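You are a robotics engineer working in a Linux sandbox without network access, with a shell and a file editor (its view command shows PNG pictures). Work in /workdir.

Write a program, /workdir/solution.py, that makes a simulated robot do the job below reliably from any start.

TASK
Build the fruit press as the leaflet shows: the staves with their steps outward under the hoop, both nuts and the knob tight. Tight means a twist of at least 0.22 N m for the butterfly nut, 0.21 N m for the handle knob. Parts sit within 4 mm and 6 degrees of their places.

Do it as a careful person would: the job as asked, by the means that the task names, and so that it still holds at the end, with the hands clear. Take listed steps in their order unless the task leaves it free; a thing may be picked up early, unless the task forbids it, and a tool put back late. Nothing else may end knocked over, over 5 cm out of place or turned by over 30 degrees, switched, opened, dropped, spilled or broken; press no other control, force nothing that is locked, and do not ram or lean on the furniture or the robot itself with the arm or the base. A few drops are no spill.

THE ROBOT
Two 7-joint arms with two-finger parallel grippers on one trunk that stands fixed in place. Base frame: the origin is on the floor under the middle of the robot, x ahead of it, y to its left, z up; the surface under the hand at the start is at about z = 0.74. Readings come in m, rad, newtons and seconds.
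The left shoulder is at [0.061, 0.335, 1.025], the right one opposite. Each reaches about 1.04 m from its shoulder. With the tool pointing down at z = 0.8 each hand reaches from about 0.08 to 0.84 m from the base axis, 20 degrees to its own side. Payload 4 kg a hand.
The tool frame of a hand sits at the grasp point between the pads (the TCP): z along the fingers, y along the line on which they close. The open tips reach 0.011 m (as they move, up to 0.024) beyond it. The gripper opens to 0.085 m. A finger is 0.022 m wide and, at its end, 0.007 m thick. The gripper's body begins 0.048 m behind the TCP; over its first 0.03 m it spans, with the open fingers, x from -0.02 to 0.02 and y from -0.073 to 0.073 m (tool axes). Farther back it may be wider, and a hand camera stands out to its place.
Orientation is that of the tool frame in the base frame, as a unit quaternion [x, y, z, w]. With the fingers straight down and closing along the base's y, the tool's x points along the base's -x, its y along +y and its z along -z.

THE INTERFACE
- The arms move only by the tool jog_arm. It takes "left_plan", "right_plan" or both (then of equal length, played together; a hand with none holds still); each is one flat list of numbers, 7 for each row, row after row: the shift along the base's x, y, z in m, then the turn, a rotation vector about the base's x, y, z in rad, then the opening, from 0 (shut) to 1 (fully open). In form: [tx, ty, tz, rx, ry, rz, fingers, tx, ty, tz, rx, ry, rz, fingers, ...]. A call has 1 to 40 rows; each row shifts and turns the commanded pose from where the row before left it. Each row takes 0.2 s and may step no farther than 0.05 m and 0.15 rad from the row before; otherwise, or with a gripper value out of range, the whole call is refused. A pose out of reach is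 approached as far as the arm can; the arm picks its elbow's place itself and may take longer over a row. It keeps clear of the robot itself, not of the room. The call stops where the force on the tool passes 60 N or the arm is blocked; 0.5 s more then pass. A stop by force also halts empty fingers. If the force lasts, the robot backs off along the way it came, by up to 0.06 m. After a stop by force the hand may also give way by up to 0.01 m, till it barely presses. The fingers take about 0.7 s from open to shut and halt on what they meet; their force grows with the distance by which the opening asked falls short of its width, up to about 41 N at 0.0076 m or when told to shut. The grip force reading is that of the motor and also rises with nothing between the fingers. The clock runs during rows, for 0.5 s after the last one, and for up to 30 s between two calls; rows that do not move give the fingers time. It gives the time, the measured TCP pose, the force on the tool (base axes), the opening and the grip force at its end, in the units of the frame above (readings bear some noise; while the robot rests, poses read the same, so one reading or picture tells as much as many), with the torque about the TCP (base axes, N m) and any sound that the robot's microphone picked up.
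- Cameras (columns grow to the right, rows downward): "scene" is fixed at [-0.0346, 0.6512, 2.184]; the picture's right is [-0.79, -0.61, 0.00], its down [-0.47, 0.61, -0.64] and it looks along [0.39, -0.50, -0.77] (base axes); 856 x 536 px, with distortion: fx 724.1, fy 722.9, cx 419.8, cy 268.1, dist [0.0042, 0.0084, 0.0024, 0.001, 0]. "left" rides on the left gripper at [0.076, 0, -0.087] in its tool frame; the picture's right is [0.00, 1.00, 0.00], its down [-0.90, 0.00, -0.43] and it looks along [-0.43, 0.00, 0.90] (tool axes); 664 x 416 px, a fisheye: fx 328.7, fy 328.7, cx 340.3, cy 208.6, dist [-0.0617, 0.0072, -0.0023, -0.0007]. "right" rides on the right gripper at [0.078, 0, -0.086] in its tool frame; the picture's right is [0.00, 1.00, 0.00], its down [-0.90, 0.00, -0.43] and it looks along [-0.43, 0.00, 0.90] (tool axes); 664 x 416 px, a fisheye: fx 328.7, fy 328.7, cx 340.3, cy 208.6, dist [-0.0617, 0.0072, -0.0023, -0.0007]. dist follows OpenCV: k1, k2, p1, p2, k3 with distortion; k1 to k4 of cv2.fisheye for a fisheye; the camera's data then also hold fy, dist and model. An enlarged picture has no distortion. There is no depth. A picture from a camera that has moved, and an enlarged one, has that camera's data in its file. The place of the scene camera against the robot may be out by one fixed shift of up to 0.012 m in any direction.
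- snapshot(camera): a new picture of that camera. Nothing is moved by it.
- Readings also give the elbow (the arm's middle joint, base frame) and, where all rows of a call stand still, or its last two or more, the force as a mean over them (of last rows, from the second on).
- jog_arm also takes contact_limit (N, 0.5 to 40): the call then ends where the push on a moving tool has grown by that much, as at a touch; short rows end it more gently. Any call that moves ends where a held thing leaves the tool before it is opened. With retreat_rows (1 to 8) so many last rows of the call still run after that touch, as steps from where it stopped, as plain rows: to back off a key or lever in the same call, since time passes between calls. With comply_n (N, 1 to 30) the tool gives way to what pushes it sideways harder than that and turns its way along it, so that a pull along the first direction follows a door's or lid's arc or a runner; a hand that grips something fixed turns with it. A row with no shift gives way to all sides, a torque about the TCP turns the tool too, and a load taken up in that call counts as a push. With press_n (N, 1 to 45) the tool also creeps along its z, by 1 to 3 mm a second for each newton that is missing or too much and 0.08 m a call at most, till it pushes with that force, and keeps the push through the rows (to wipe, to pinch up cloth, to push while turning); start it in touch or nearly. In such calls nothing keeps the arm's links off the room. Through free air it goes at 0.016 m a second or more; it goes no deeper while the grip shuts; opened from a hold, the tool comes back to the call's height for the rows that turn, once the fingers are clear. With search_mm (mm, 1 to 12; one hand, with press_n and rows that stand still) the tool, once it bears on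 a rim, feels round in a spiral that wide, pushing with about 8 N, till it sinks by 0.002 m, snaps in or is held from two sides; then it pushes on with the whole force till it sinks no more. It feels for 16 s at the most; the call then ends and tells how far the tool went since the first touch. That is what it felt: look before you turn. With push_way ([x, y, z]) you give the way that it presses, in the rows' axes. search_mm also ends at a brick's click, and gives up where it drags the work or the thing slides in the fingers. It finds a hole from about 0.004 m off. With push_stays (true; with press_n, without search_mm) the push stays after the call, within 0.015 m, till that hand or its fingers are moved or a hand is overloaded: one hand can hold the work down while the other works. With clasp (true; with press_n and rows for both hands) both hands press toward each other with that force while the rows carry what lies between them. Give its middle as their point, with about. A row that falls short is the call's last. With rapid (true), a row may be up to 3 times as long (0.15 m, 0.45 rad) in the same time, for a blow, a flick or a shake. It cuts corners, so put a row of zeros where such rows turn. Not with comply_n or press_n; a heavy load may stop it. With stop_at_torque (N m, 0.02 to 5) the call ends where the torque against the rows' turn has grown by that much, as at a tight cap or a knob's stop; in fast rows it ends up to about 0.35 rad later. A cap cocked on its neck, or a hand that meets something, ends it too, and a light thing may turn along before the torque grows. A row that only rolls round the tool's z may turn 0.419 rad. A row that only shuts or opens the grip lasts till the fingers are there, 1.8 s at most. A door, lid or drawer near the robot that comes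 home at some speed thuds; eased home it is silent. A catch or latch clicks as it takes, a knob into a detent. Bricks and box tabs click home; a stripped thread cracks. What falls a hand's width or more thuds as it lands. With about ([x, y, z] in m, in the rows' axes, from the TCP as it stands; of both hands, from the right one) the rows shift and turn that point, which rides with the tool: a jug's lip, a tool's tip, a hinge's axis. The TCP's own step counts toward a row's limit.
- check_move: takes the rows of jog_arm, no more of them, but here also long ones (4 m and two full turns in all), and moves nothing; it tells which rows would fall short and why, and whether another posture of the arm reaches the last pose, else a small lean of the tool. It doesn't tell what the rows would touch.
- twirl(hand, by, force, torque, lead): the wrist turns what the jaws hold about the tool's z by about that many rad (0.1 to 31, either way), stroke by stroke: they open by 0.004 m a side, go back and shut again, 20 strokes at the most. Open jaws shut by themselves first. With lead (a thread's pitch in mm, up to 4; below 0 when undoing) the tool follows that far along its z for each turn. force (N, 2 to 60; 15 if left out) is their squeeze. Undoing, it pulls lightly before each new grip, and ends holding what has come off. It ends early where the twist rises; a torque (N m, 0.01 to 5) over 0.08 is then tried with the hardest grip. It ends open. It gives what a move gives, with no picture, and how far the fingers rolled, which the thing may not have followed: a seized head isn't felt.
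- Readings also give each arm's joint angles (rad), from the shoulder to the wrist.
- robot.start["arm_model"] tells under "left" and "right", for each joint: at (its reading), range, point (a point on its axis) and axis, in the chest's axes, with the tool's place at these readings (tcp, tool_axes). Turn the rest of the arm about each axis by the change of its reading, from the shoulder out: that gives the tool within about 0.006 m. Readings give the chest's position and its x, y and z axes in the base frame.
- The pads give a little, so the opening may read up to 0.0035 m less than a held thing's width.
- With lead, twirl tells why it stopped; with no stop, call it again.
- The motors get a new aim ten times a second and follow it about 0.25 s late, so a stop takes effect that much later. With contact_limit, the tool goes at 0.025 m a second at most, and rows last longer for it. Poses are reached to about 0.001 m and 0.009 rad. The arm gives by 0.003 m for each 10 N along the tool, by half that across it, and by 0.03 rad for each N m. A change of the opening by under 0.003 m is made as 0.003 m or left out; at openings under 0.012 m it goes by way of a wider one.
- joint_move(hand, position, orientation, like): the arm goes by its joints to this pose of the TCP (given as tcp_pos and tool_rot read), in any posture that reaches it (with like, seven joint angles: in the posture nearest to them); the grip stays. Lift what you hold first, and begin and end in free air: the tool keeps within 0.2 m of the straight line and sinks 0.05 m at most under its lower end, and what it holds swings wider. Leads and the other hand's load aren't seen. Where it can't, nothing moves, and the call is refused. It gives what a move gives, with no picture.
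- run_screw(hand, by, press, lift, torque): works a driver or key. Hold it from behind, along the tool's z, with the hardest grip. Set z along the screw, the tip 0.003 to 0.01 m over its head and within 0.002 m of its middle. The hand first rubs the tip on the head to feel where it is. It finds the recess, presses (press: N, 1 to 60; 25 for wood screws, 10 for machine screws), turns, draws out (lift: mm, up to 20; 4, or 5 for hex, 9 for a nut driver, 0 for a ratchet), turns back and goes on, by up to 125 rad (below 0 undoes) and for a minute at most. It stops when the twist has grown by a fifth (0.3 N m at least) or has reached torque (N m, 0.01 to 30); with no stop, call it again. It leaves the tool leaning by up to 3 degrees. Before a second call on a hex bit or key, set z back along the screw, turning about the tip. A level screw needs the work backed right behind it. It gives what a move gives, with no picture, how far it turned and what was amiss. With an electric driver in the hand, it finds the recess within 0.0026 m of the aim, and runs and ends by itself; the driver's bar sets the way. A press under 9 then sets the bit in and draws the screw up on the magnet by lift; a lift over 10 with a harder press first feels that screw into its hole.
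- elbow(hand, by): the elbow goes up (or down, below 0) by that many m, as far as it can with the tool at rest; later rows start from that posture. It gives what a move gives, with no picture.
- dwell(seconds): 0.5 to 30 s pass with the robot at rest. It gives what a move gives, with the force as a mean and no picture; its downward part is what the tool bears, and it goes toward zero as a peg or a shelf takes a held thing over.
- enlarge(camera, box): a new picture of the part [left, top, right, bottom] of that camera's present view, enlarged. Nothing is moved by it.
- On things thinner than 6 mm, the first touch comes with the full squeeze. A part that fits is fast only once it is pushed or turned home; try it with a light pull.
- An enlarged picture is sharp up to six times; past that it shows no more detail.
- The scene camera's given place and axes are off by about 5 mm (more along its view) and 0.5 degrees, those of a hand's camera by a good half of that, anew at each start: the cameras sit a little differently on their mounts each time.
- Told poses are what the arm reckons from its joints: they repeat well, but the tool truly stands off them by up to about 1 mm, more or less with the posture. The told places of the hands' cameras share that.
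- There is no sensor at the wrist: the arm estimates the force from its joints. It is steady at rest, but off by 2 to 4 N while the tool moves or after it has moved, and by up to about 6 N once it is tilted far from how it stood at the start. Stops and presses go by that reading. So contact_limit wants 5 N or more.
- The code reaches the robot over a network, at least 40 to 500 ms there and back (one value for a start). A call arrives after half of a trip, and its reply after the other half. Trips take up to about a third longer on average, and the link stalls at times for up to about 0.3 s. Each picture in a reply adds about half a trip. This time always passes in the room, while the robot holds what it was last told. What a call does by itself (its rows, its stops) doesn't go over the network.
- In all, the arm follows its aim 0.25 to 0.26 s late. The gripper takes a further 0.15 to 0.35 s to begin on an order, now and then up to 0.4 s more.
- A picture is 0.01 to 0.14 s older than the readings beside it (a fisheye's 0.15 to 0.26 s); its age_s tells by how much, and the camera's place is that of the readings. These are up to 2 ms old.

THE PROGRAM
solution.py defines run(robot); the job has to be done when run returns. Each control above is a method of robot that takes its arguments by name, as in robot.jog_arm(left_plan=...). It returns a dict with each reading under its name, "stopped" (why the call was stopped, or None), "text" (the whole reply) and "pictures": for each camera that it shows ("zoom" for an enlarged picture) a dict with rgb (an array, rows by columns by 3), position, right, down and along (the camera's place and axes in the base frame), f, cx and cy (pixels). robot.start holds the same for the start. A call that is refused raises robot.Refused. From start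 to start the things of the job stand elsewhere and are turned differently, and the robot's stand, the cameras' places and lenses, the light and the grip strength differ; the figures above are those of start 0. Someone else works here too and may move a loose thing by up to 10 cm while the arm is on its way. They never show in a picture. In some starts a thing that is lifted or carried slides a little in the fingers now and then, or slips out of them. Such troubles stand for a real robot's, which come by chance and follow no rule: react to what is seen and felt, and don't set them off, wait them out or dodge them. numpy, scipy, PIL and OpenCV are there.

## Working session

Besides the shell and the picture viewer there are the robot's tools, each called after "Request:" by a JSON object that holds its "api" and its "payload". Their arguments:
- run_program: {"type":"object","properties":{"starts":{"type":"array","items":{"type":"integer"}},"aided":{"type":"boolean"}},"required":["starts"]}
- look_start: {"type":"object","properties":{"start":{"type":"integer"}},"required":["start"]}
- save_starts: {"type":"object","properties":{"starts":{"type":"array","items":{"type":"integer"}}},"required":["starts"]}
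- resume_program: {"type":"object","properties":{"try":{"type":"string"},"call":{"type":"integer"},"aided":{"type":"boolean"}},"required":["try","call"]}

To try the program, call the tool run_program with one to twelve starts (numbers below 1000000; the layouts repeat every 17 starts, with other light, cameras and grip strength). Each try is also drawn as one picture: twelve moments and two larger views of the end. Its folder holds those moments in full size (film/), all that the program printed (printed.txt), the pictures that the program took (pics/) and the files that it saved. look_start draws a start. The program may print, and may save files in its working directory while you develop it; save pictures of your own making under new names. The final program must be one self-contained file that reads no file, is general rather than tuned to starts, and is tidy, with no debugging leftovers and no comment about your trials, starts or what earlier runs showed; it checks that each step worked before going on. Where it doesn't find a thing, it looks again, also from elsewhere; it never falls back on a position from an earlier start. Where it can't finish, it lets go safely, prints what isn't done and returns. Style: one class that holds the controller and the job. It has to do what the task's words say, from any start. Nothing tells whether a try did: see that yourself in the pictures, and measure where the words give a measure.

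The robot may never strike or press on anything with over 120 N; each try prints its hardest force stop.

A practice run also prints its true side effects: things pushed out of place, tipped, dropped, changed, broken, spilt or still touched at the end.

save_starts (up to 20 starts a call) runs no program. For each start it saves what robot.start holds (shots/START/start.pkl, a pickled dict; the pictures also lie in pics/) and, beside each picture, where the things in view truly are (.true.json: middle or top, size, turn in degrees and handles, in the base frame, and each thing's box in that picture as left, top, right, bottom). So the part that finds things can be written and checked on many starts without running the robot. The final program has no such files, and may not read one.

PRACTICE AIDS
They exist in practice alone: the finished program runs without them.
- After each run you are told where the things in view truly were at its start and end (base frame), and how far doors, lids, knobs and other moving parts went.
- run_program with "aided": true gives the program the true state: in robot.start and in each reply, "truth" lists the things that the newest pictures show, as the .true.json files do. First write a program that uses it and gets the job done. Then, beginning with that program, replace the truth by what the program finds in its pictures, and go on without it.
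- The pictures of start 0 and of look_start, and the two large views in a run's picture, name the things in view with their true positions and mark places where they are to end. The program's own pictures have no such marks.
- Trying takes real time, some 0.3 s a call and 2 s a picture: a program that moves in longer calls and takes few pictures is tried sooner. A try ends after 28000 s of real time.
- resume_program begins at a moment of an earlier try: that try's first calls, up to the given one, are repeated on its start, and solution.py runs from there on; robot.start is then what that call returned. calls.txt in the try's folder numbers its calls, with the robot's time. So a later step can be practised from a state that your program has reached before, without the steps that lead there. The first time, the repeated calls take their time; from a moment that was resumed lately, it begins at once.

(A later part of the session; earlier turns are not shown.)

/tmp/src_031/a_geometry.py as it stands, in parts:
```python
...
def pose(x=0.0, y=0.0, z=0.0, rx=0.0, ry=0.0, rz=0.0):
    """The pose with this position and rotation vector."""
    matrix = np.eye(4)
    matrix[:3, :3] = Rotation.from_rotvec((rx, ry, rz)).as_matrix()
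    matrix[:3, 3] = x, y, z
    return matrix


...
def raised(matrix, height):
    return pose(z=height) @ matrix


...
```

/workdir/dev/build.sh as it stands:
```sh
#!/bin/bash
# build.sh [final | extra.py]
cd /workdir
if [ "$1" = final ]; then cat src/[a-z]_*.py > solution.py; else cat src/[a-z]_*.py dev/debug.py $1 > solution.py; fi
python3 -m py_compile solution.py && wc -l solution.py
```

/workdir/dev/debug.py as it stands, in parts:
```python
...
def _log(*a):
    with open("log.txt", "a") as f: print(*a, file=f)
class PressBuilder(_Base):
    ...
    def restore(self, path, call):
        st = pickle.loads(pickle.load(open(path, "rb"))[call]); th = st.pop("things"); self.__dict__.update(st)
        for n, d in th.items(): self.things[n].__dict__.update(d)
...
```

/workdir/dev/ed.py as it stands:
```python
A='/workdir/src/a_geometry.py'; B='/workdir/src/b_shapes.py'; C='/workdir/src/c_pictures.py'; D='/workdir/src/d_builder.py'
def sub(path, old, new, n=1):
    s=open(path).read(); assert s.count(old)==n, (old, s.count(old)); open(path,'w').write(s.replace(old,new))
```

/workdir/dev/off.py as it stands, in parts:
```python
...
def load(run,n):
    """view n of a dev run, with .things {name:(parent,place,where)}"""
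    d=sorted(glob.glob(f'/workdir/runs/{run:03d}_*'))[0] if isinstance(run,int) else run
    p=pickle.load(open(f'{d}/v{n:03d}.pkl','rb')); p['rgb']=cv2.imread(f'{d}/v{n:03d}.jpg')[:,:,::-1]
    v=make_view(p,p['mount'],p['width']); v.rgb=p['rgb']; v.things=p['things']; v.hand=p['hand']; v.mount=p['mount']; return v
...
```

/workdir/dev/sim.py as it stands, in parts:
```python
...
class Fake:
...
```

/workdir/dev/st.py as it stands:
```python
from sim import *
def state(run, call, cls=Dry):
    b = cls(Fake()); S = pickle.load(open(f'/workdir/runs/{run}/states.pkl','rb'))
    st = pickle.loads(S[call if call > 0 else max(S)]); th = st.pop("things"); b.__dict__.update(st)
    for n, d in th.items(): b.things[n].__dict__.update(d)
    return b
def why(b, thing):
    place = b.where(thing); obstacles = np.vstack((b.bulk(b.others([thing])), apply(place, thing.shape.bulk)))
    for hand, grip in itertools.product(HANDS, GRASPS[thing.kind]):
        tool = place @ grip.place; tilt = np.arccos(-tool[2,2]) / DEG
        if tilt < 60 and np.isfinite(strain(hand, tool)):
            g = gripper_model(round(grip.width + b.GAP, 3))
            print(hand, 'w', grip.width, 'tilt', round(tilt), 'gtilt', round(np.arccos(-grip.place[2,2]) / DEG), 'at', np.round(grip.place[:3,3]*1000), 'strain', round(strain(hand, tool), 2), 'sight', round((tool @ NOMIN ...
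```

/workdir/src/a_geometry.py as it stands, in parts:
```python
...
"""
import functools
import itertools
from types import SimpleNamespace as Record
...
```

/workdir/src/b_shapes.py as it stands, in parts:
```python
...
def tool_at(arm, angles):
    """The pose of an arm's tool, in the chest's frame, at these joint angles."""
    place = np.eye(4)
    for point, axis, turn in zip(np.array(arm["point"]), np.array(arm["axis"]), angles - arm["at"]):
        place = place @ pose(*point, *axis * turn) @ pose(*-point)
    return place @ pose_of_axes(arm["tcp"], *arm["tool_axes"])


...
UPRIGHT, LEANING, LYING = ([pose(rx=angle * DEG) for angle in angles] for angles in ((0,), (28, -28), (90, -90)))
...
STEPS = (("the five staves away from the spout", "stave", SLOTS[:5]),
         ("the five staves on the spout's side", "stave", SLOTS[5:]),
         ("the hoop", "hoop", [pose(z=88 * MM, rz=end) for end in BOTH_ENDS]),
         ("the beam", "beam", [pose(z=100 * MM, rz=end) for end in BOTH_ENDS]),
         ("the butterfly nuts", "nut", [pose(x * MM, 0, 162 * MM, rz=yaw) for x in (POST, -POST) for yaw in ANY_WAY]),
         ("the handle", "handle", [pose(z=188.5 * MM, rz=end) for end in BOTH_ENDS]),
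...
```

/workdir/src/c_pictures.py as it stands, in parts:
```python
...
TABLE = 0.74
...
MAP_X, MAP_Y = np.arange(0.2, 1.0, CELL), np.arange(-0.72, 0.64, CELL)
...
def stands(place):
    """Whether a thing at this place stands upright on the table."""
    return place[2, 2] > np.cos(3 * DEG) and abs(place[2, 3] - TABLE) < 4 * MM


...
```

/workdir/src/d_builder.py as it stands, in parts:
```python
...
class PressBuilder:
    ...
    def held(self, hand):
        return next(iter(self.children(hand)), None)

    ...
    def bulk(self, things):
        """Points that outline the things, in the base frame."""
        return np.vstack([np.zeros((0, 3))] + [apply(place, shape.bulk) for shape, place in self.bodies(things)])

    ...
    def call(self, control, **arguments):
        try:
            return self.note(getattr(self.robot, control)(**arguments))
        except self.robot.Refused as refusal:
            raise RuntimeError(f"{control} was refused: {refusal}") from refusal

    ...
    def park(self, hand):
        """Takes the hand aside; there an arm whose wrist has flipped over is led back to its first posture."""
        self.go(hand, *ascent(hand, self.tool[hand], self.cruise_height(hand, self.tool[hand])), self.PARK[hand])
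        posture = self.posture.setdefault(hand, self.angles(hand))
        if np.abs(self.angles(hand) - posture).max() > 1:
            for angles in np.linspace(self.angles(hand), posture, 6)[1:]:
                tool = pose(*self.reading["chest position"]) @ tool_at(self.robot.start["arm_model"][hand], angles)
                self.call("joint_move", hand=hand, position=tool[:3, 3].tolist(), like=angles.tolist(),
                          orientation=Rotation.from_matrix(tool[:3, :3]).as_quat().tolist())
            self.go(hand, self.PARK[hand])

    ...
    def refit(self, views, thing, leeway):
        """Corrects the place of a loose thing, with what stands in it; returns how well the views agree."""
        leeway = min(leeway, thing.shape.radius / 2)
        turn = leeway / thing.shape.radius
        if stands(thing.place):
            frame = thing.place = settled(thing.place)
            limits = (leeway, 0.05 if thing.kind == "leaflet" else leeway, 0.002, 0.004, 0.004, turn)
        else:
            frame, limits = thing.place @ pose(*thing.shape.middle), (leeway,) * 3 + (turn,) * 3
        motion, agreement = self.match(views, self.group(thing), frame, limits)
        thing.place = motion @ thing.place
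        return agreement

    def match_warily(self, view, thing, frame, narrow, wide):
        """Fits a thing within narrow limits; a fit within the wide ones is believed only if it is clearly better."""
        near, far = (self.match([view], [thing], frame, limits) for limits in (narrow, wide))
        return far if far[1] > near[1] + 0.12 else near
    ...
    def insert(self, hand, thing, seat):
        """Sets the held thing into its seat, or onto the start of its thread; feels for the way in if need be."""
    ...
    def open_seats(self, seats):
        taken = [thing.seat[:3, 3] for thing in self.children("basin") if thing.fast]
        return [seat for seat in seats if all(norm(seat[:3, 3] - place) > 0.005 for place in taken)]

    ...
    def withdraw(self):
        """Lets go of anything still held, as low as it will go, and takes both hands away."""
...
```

```bash
cd /workdir/dev; nproc; python3 - <<'E'
from ed import *
sub(D,'''        thing.place = motion @ thing.place
        return agreement

    def match_warily''','''        thing.place = motion @ thing.place
        if not upright:
            thing.place = raised(thing.place, max(0.0, TABLE - self.bulk([thing])[:, 2].min()))
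        return agreement

    def match_warily''')
sub(D,'''        if stands(thing.place):
            frame = thing.place = settled''','''        if upright := stands(thing.place):
            frame = thing.place = settled''')
E
cd ..; cat > dev/x.py <<'E'
def MAIN(b):
    b.restore("/workdir/runs/033_start12/states.pkl", 44)
    b.posture["left"] = np.array([-0.391, 0.194, 0.009, 1.531, -0.002, 1.421, -1.171])
    b.robot.start.setdefault("arm_model", pickle.load(open("/workdir/shots/0/start.pkl", "rb"))["arm_model"])
    b.reading.setdefault("chest position", [0, 0, 1.0247])
    b.unsettled = False
    b.tabletop = (MAP_X > b.table_edge + 0.004)[:, None] & (np.abs(MAP_Y) < 0.55)
    b.insert("left", b.held("left"), b.open_seats(STEPS[1][2])[0])
    b.withdraw()
E
dev/build.sh dev/x.py; tail -3 runs/033_start12/calls.txt
```

```text
2
1662 solution.py
347 670.5 s jog_arm
348 676.0 s jog_arm
349 681.2 s jog_arm
```

Request:
{"api": "resume_program", "payload": {"try": "033_start12", "call": 347}}

```text
start 12: the program ran to its end; ended at 682 s after 6 calls; force stops 0; side effects: press stave is still touched; picture: runs/034_start12/film.png
truly, at the start (base frame, m): press basin middle [0.629, 0.022, 0.829], turned 3.0 degrees; stave middle [0.584, 0.376, 0.796], turned 84.0 degrees; stave middle [0.58, 0.34, 0.796], turned 84.0 degrees; stave middle [0.577, 0.305, 0.796], turned 84.0 degrees; stave middle [0.573, 0.269, 0.796], turned 84.0 degrees; stave middle [0.569, 0.233, 0.796], turned 84.0 degrees; stave middle [0.649, 0.419, 0.796], turned 92.0 degrees; stave middle [0.651, 0.383, 0.796], turned 92.0 degrees; stave middle [0.652, 0.347, 0.796], turned 92.0 degrees; stave middle [0.653, 0.311, 0.796], turned 92.0 degrees; stave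 middle [0.654, 0.275, 0.796], turned 92.0 degrees; hoop middle [0.422, 0.339, 0.748], turned 134.0 degrees; press beam middle [0.648, -0.247, 0.796], turned -94.0 degrees; press handle middle [0.513, -0.333, 0.746], turned 104.0 degrees; butterfly nut middle [0.405, 0.119, 0.75], turned 96.0 degrees; butterfly nut middle [0.477, -0.138, 0.75], turned -90.0 degrees
truly, at the end (base frame, m): press basin middle [0.548, -0.025, 0.829], turned -3.0 degrees; stave middle [0.497, 0.009, 0.8], turned 69.0 degrees; stave middle [0.495, -0.025, 0.8], turned 105.0 degrees; stave middle [0.579, -0.056, 0.8], turned -147.0 degrees; stave middle [0.602, 0.005, 0.8], turned -75.0 degrees; stave middle [0.8, 0.569, 1.218], turned 108.0 degrees; stave middle [0.514, -0.054, 0.8], turned 141.0 degrees; stave middle [0.546, -0.066, 0.8], turned 177.0 degrees; stave middle [0.518, 0.036, 0.8], turned 33.0 degrees; stave middle [0.551, 0.046, 0.8], turned -3.0 degrees; stave middle [0.583, 0.033, 0.8], turned -39.0 degrees; hoop middle [0.422, 0.339, 0.748], turned 134.0 degrees; press beam middle [0.648, -0.247, 0.796], turned -94.0 degrees; press handle middle [0.513, -0.333, 0.746], turned 104.0 degrees; butterfly nut middle [0.405, 0.119, 0.75], turned 96.0 degrees; butterfly nut middle [0.477, -0.138, 0.75], turned -90.0 degrees
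{refusal}") from refusal
RuntimeError: joint_move was refused: it found no way there; nothing moved
```

```bash
cd /workdir; grep -v "    v[0-9]" runs/034_start12/log.txt | sed 's/{.position.*}//' | cut -c1-200 | tail -40
```

```text
    return self.note(getattr(self.robot, control)(**arguments))
                     ~~~~~~~~~~~~~~~~~~~~~~~~~~~~^^^^^^^^^^^^^
           ~~~~~~~~~~~~^^
Refused: it found no way there; nothing moved

The above exception was the direct cause of the following exception:

Traceback (most recent call last):
  File "solution.py", line 1650, in run
    try: MAIN(b)
         ~~~~^^^
  File "solution.py", line 1661, in MAIN
    b.insert("left", b.held("left"), b.open_seats(STEPS[1][2])[0])
    ~~~~~~~~^^^^^^^^^^^^^^^^^^^^^^^^^^^^^^^^^^^^^^^^^^^^^^^^^^^^^^
  File "solution.py", line 1427, in insert
    self.align(hand, thing, seat)
    ~~~~~~~~~~^^^^^^^^^^^^^^^^^^^
  File "solution.py", line 1380, in align
    self.travel(hand, ascent(hand, above(0.03), self.cruise_height(hand, above(0)))[-1])
    ~~~~~~~~~~~^^^^^^^^^^^^^^^^^^^^^^^^^^^^^^^^^^^^^^^^^^^^^^^^^^^^^^^^^^^^^^^^^^^^^^^^^
  File "solution.py", line 898, in travel
    self.park(other)
    ~~~~~~~~~^^^^^^^
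  File "solution.py", line 914, in park
    self.call("joint_move", hand=hand, position=tool[:3, 3].tolist(), like=angles.tolist(),
    ~~~~~~~~~^^^^^^^^^^^^^^^^^^^^^^^^^^^^^^^^^^^^^^^^^^^^^^^^^^^^^^^^^^^^^^^^^^^^^^^^^^^^^^
  File "solution.py", line 1606, in call
    t0 = _time.time(); r = _Base.call(self, control, **k); self.calls += 1; self.spent = getattr(self, 'spent', {}); self.spent[control] = round(self.spent.get(control, 0) + _time.time() - t0, 1)
                           ~~~~~~~~~~^^^^^^^^^^^^^^^^^^^^
  File "solution.py", line 833, in call
    raise RuntimeError(f"{control} was refused: {refusal}") from refusal
RuntimeError: joint_move was refused: it found no way there; nothing moved

real 15 {'jog_arm': 6.7, 'joint_move': 7.5}
```

```bash
cd /workdir; grep -v "    v[0-9]" runs/034_start12/log.txt | sed 's/{.position.*}//' | cut -c1-200 | head -12; cd dev; python3 - <<'E'
from st import *
arm=Fake.start['arm_model']['left']
for a in np.linspace([-1.279, 0.632, -1.588, 1.513, -2.501, -1.628, 1.302],[-0.391, 0.194, 0.009, 1.531, -0.002, 1.421, -1.171],11):
    T=pose(0,0,1.0247)@tool_at(arm,a); print(a, T[:3,3], T[:3,2])
E
```

```text
#1 t676 jog_a l n19  [0.42, 0.4798, 1.08] F [-1.4, -1.5, -1.2] w 0.0063 q -1.3 0.7 -1.6 1.5 -2.5 -1.7 1.3 el 1.36 
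#2 t679 joint l n0  [0.6229, 0.5821, 1.1207] F [-2.8, -0.9, -1.1] w 0.0063 q -1.1 0.6 -1.3 1.5 -2.0 -1.1 0.8 el 1.38 
      TEXT 
#3 t682 joint l n0  [0.752, 0.5518, 1.2372] F [-3.3, 1.3, -2.9] w 0.0063 q -0.9 0.5 -0.9 1.5 -1.5 -0.4 0.3 el 1.4 
      TEXT 
Traceback (most recent call last):
  File "solution.py", line 831, in call
    return self.note(getattr(self.robot, control)(**arguments))
                     ~~~~~~~~~~~~~~~~~~~~~~~~~~~~^^^^^^^^^^^^^
[-1.28  0.63 -1.59  1.51 -2.5  -1.63  1.3 ] [0.42 0.48 1.08] [ 0.    0.01 -1.  ]
[-1.19  0.59 -1.43  1.51 -2.25 -1.32  1.05] [0.53 0.54 1.08] [ 0.28  0.24 -0.93]
[-1.1   0.54 -1.27  1.52 -2.   -1.02  0.81] [0.62 0.59 1.13] [ 0.53  0.41 -0.75]
[-1.01  0.5  -1.11  1.52 -1.75 -0.71  0.56] [0.69 0.59 1.19] [ 0.74  0.44 -0.51]
[-0.92  0.46 -0.95  1.52 -1.5  -0.41  0.31] [0.75 0.56 1.24] [ 0.89  0.33 -0.31]
[-0.83  0.41 -0.79  1.52 -1.25 -0.1   0.07] [0.77 0.49 1.27] [ 0.96  0.12 -0.23]
[-0.75  0.37 -0.63  1.52 -1.    0.2  -0.18] [0.76 0.43 1.25] [ 0.95 -0.1  -0.31]
[-0.66  0.33 -0.47  1.53 -0.75  0.51 -0.43] [0.72 0.39 1.19] [ 0.83 -0.24 -0.5 ]
[-0.57  0.28 -0.31  1.53 -0.5   0.81 -0.68] [0.64 0.39 1.13] [ 0.62 -0.26 -0.74]
[-0.48  0.24 -0.15  1.53 -0.25  1.12 -0.92] [0.54 0.42 1.09] [ 0.33 -0.16 -0.93]
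[-0.39  0.19  0.01  1.53 -0.    1.42 -1.17] [0.42 0.48 1.08] [-0. -0. -1.]
```

```bash
cd /workdir; cat > dev/x.py <<'E'
def MAIN(b):
    b.restore("/workdir/runs/033_start12/states.pkl", 44)
    arm = pickle.load(open("/workdir/shots/0/start.pkl", "rb"))["arm_model"]["left"]
    home = np.array([-0.391, 0.194, 0.009, 1.531, -0.002, 1.421, -1.171])
    for angles in np.linspace(b.angles("left"), home, 10)[1:]:
        tool = pose(0, 0, 1.0247) @ tool_at(arm, angles)
        try: b.call("joint_move", hand="left", position=tool[:3, 3].tolist(), like=angles.tolist(), orientation=Rotation.from_matrix(tool[:3, :3]).as_quat().tolist())
        except RuntimeError as e: _log(angles.round(2), e)
E
dev/build.sh dev/x.py; tail -5 runs/034_start12/calls.txt
```

```text
1661 solution.py
348 670.8 s snapshot
349 671.2 s snapshot
350 675.9 s jog_arm
351 678.7 s joint_move
352 681.6 s joint_move
```

Request:
{"api": "resume_program", "payload": {"try": "034_start12", "call": 352}}

```text
start 12: the program ran to its end; ended at 697 s after 11 calls; force stops 0; side effects: press stave is still touched; picture: runs/035_start12/film.png
truly, at the start (base frame, m): press basin middle [0.629, 0.022, 0.829], turned 3.0 degrees; stave middle [0.584, 0.376, 0.796], turned 84.0 degrees; stave middle [0.58, 0.34, 0.796], turned 84.0 degrees; stave middle [0.577, 0.305, 0.796], turned 84.0 degrees; stave middle [0.573, 0.269, 0.796], turned 84.0 degrees; stave middle [0.569, 0.233, 0.796], turned 84.0 degrees; stave middle [0.649, 0.419, 0.796], turned 92.0 degrees; stave middle [0.651, 0.383, 0.796], turned 92.0 degrees; stave middle [0.652, 0.347, 0.796], turned 92.0 degrees; stave middle [0.653, 0.311, 0.796], turned 92.0 degrees; stave middle [0.654, 0.275, 0.796],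 turned 92.0 degrees; hoop middle [0.422, 0.339, 0.748], turned 134.0 degrees; press beam middle [0.648, -0.247, 0.796], turned -94.0 degrees; press handle middle [0.513, -0.333, 0.746], turned 104.0 degrees; butterfly nut middle [0.405, 0.119, 0.75], turned 96.0 degrees; butterfly nut middle [0.477, -0.138, 0.75], turned -90.0 degrees
truly, at the end (base frame, m): press basin middle [0.548, -0.025, 0.829], turned -3.0 degrees; stave middle [0.497, 0.009, 0.8], turned 69.0 degrees; stave middle [0.495, -0.025, 0.8], turned 105.0 degrees; stave middle [0.579, -0.056, 0.8], turned -147.0 degrees; stave middle [0.602, 0.005, 0.8], turned -75.0 degrees; stave middle [0.418, 0.48, 1.025], turned 90.0 degrees; stave middle [0.514, -0.054, 0.8], turned 141.0 degrees; stave middle [0.546, -0.066, 0.8], turned 177.0 degrees; stave middle [0.518, 0.036, 0.8], turned 33.0 degrees; stave middle [0.551, 0.046, 0.8], turned -3.0 degrees; stave middle [0.583, 0.033, 0.8], turned -39.0 degrees; hoop middle [0.422, 0.339, 0.748], turned 134.0 degrees; press beam middle [0.648, -0.247, 0.796], turned -94.0 degrees; press handle middle [0.513, -0.333, 0.746], turned 104.0 degrees; butterfly nut middle [0.405, 0.119, 0.75], turned 96.0 degrees; butterfly nut middle [0.477, -0.138, 0.75], turned -90.0 degrees
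```

```bash
cd /workdir; grep -v "    v[0-9]" runs/035_start12/log.txt | sed 's/{.position.*}//' | cut -c1-200 | tail -40
```

```text
#1 t684 joint l n0  [0.7702, 0.5099, 1.2578] F [-2.5, 1.0, -1.8] w 0.0063 q -0.9 0.5 -0.9 1.5 -1.3 -0.2 0.1 el 1.41 
      TEXT 
#2 t686 joint l n0  [0.775, 0.4642, 1.2606] F [-3.0, -0.7, -1.6] w 0.0063 q -0.8 0.4 -0.8 1.5 -1.2 -0.0 -0.0 el 1.41 
      TEXT 
#3 t687 joint l n0  [0.7648, 0.4228, 1.244] F [-4.6, -0.8, 0.3] w 0.0063 q -0.7 0.4 -0.6 1.5 -1.0 0.2 -0.2 el 1.42 
      TEXT 
#4 t689 joint l n0  [0.7393, 0.3919, 1.2114] F [-2.5, -0.3, 0.1] w 0.0063 q -0.7 0.3 -0.5 1.5 -0.9 0.4 -0.3 el 1.42 
      TEXT 
#5 t690 joint l n0  [0.6996, 0.3787, 1.1713] F [-1.2, -0.3, 0.7] w 0.0063 q -0.6 0.3 -0.4 1.5 -0.7 0.6 -0.5 el 1.43 
      TEXT 
#6 t692 joint l n0  [0.6462, 0.3847, 1.1303] F [-0.6, -2.3, -0.1] w 0.0063 q -0.6 0.3 -0.3 1.5 -0.5 0.8 -0.7 el 1.43 
      TEXT 
#7 t694 joint l n0  [0.5803, 0.4075, 1.097] F [0.1, -1.9, 0.6] w 0.0063 q -0.5 0.3 -0.2 1.5 -0.3 1.0 -0.9 el 1.43 
      TEXT 
#8 t695 joint l n0  [0.5033, 0.4417, 1.0788] F [-0.8, -0.4, 1.4] w 0.0063 q -0.5 0.2 -0.1 1.5 -0.2 1.2 -1.0 el 1.43 
      TEXT 
#9 t696 joint l n0  [0.4199, 0.4804, 1.0796] F [0.7, -0.9, 0.3] w 0.0063 q -0.4 0.2 -0.0 1.5 0.0 1.4 -1.2 el 1.44 
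      TEXT 
real 19 {'joint_move': 18.7}
```

```bash
cd /workdir/dev; python3 - <<'E'
from ed import *
sub(D,'''            for angles in np.linspace(self.angles(hand), posture, 6)[1:]:
                tool = pose(*self.reading["chest position"]) @ tool_at(self.robot.start["arm_model"][hand], angles)
                self.call("joint_move", hand=hand, position=tool[:3, 3].tolist(), like=angles.tolist(),
                          orientation=Rotation.from_matrix(tool[:3, :3]).as_quat().tolist())
''','''            for angles in np.linspace(self.angles(hand), posture, 18)[1:]:
                tool = pose(*self.reading["chest position"]) @ tool_at(self.robot.start["arm_model"][hand], angles)
                with contextlib.suppress(RuntimeError):
                    self.call("joint_move", hand=hand, position=tool[:3, 3].tolist(), like=angles.tolist(),
                              orientation=Rotation.from_matrix(tool[:3, :3]).as_quat().tolist())
''')
sub(A,'''import functools
''','''import contextlib
import functools
''')
E
cd ..
dev/build.sh
```

```text
1655 solution.py
```

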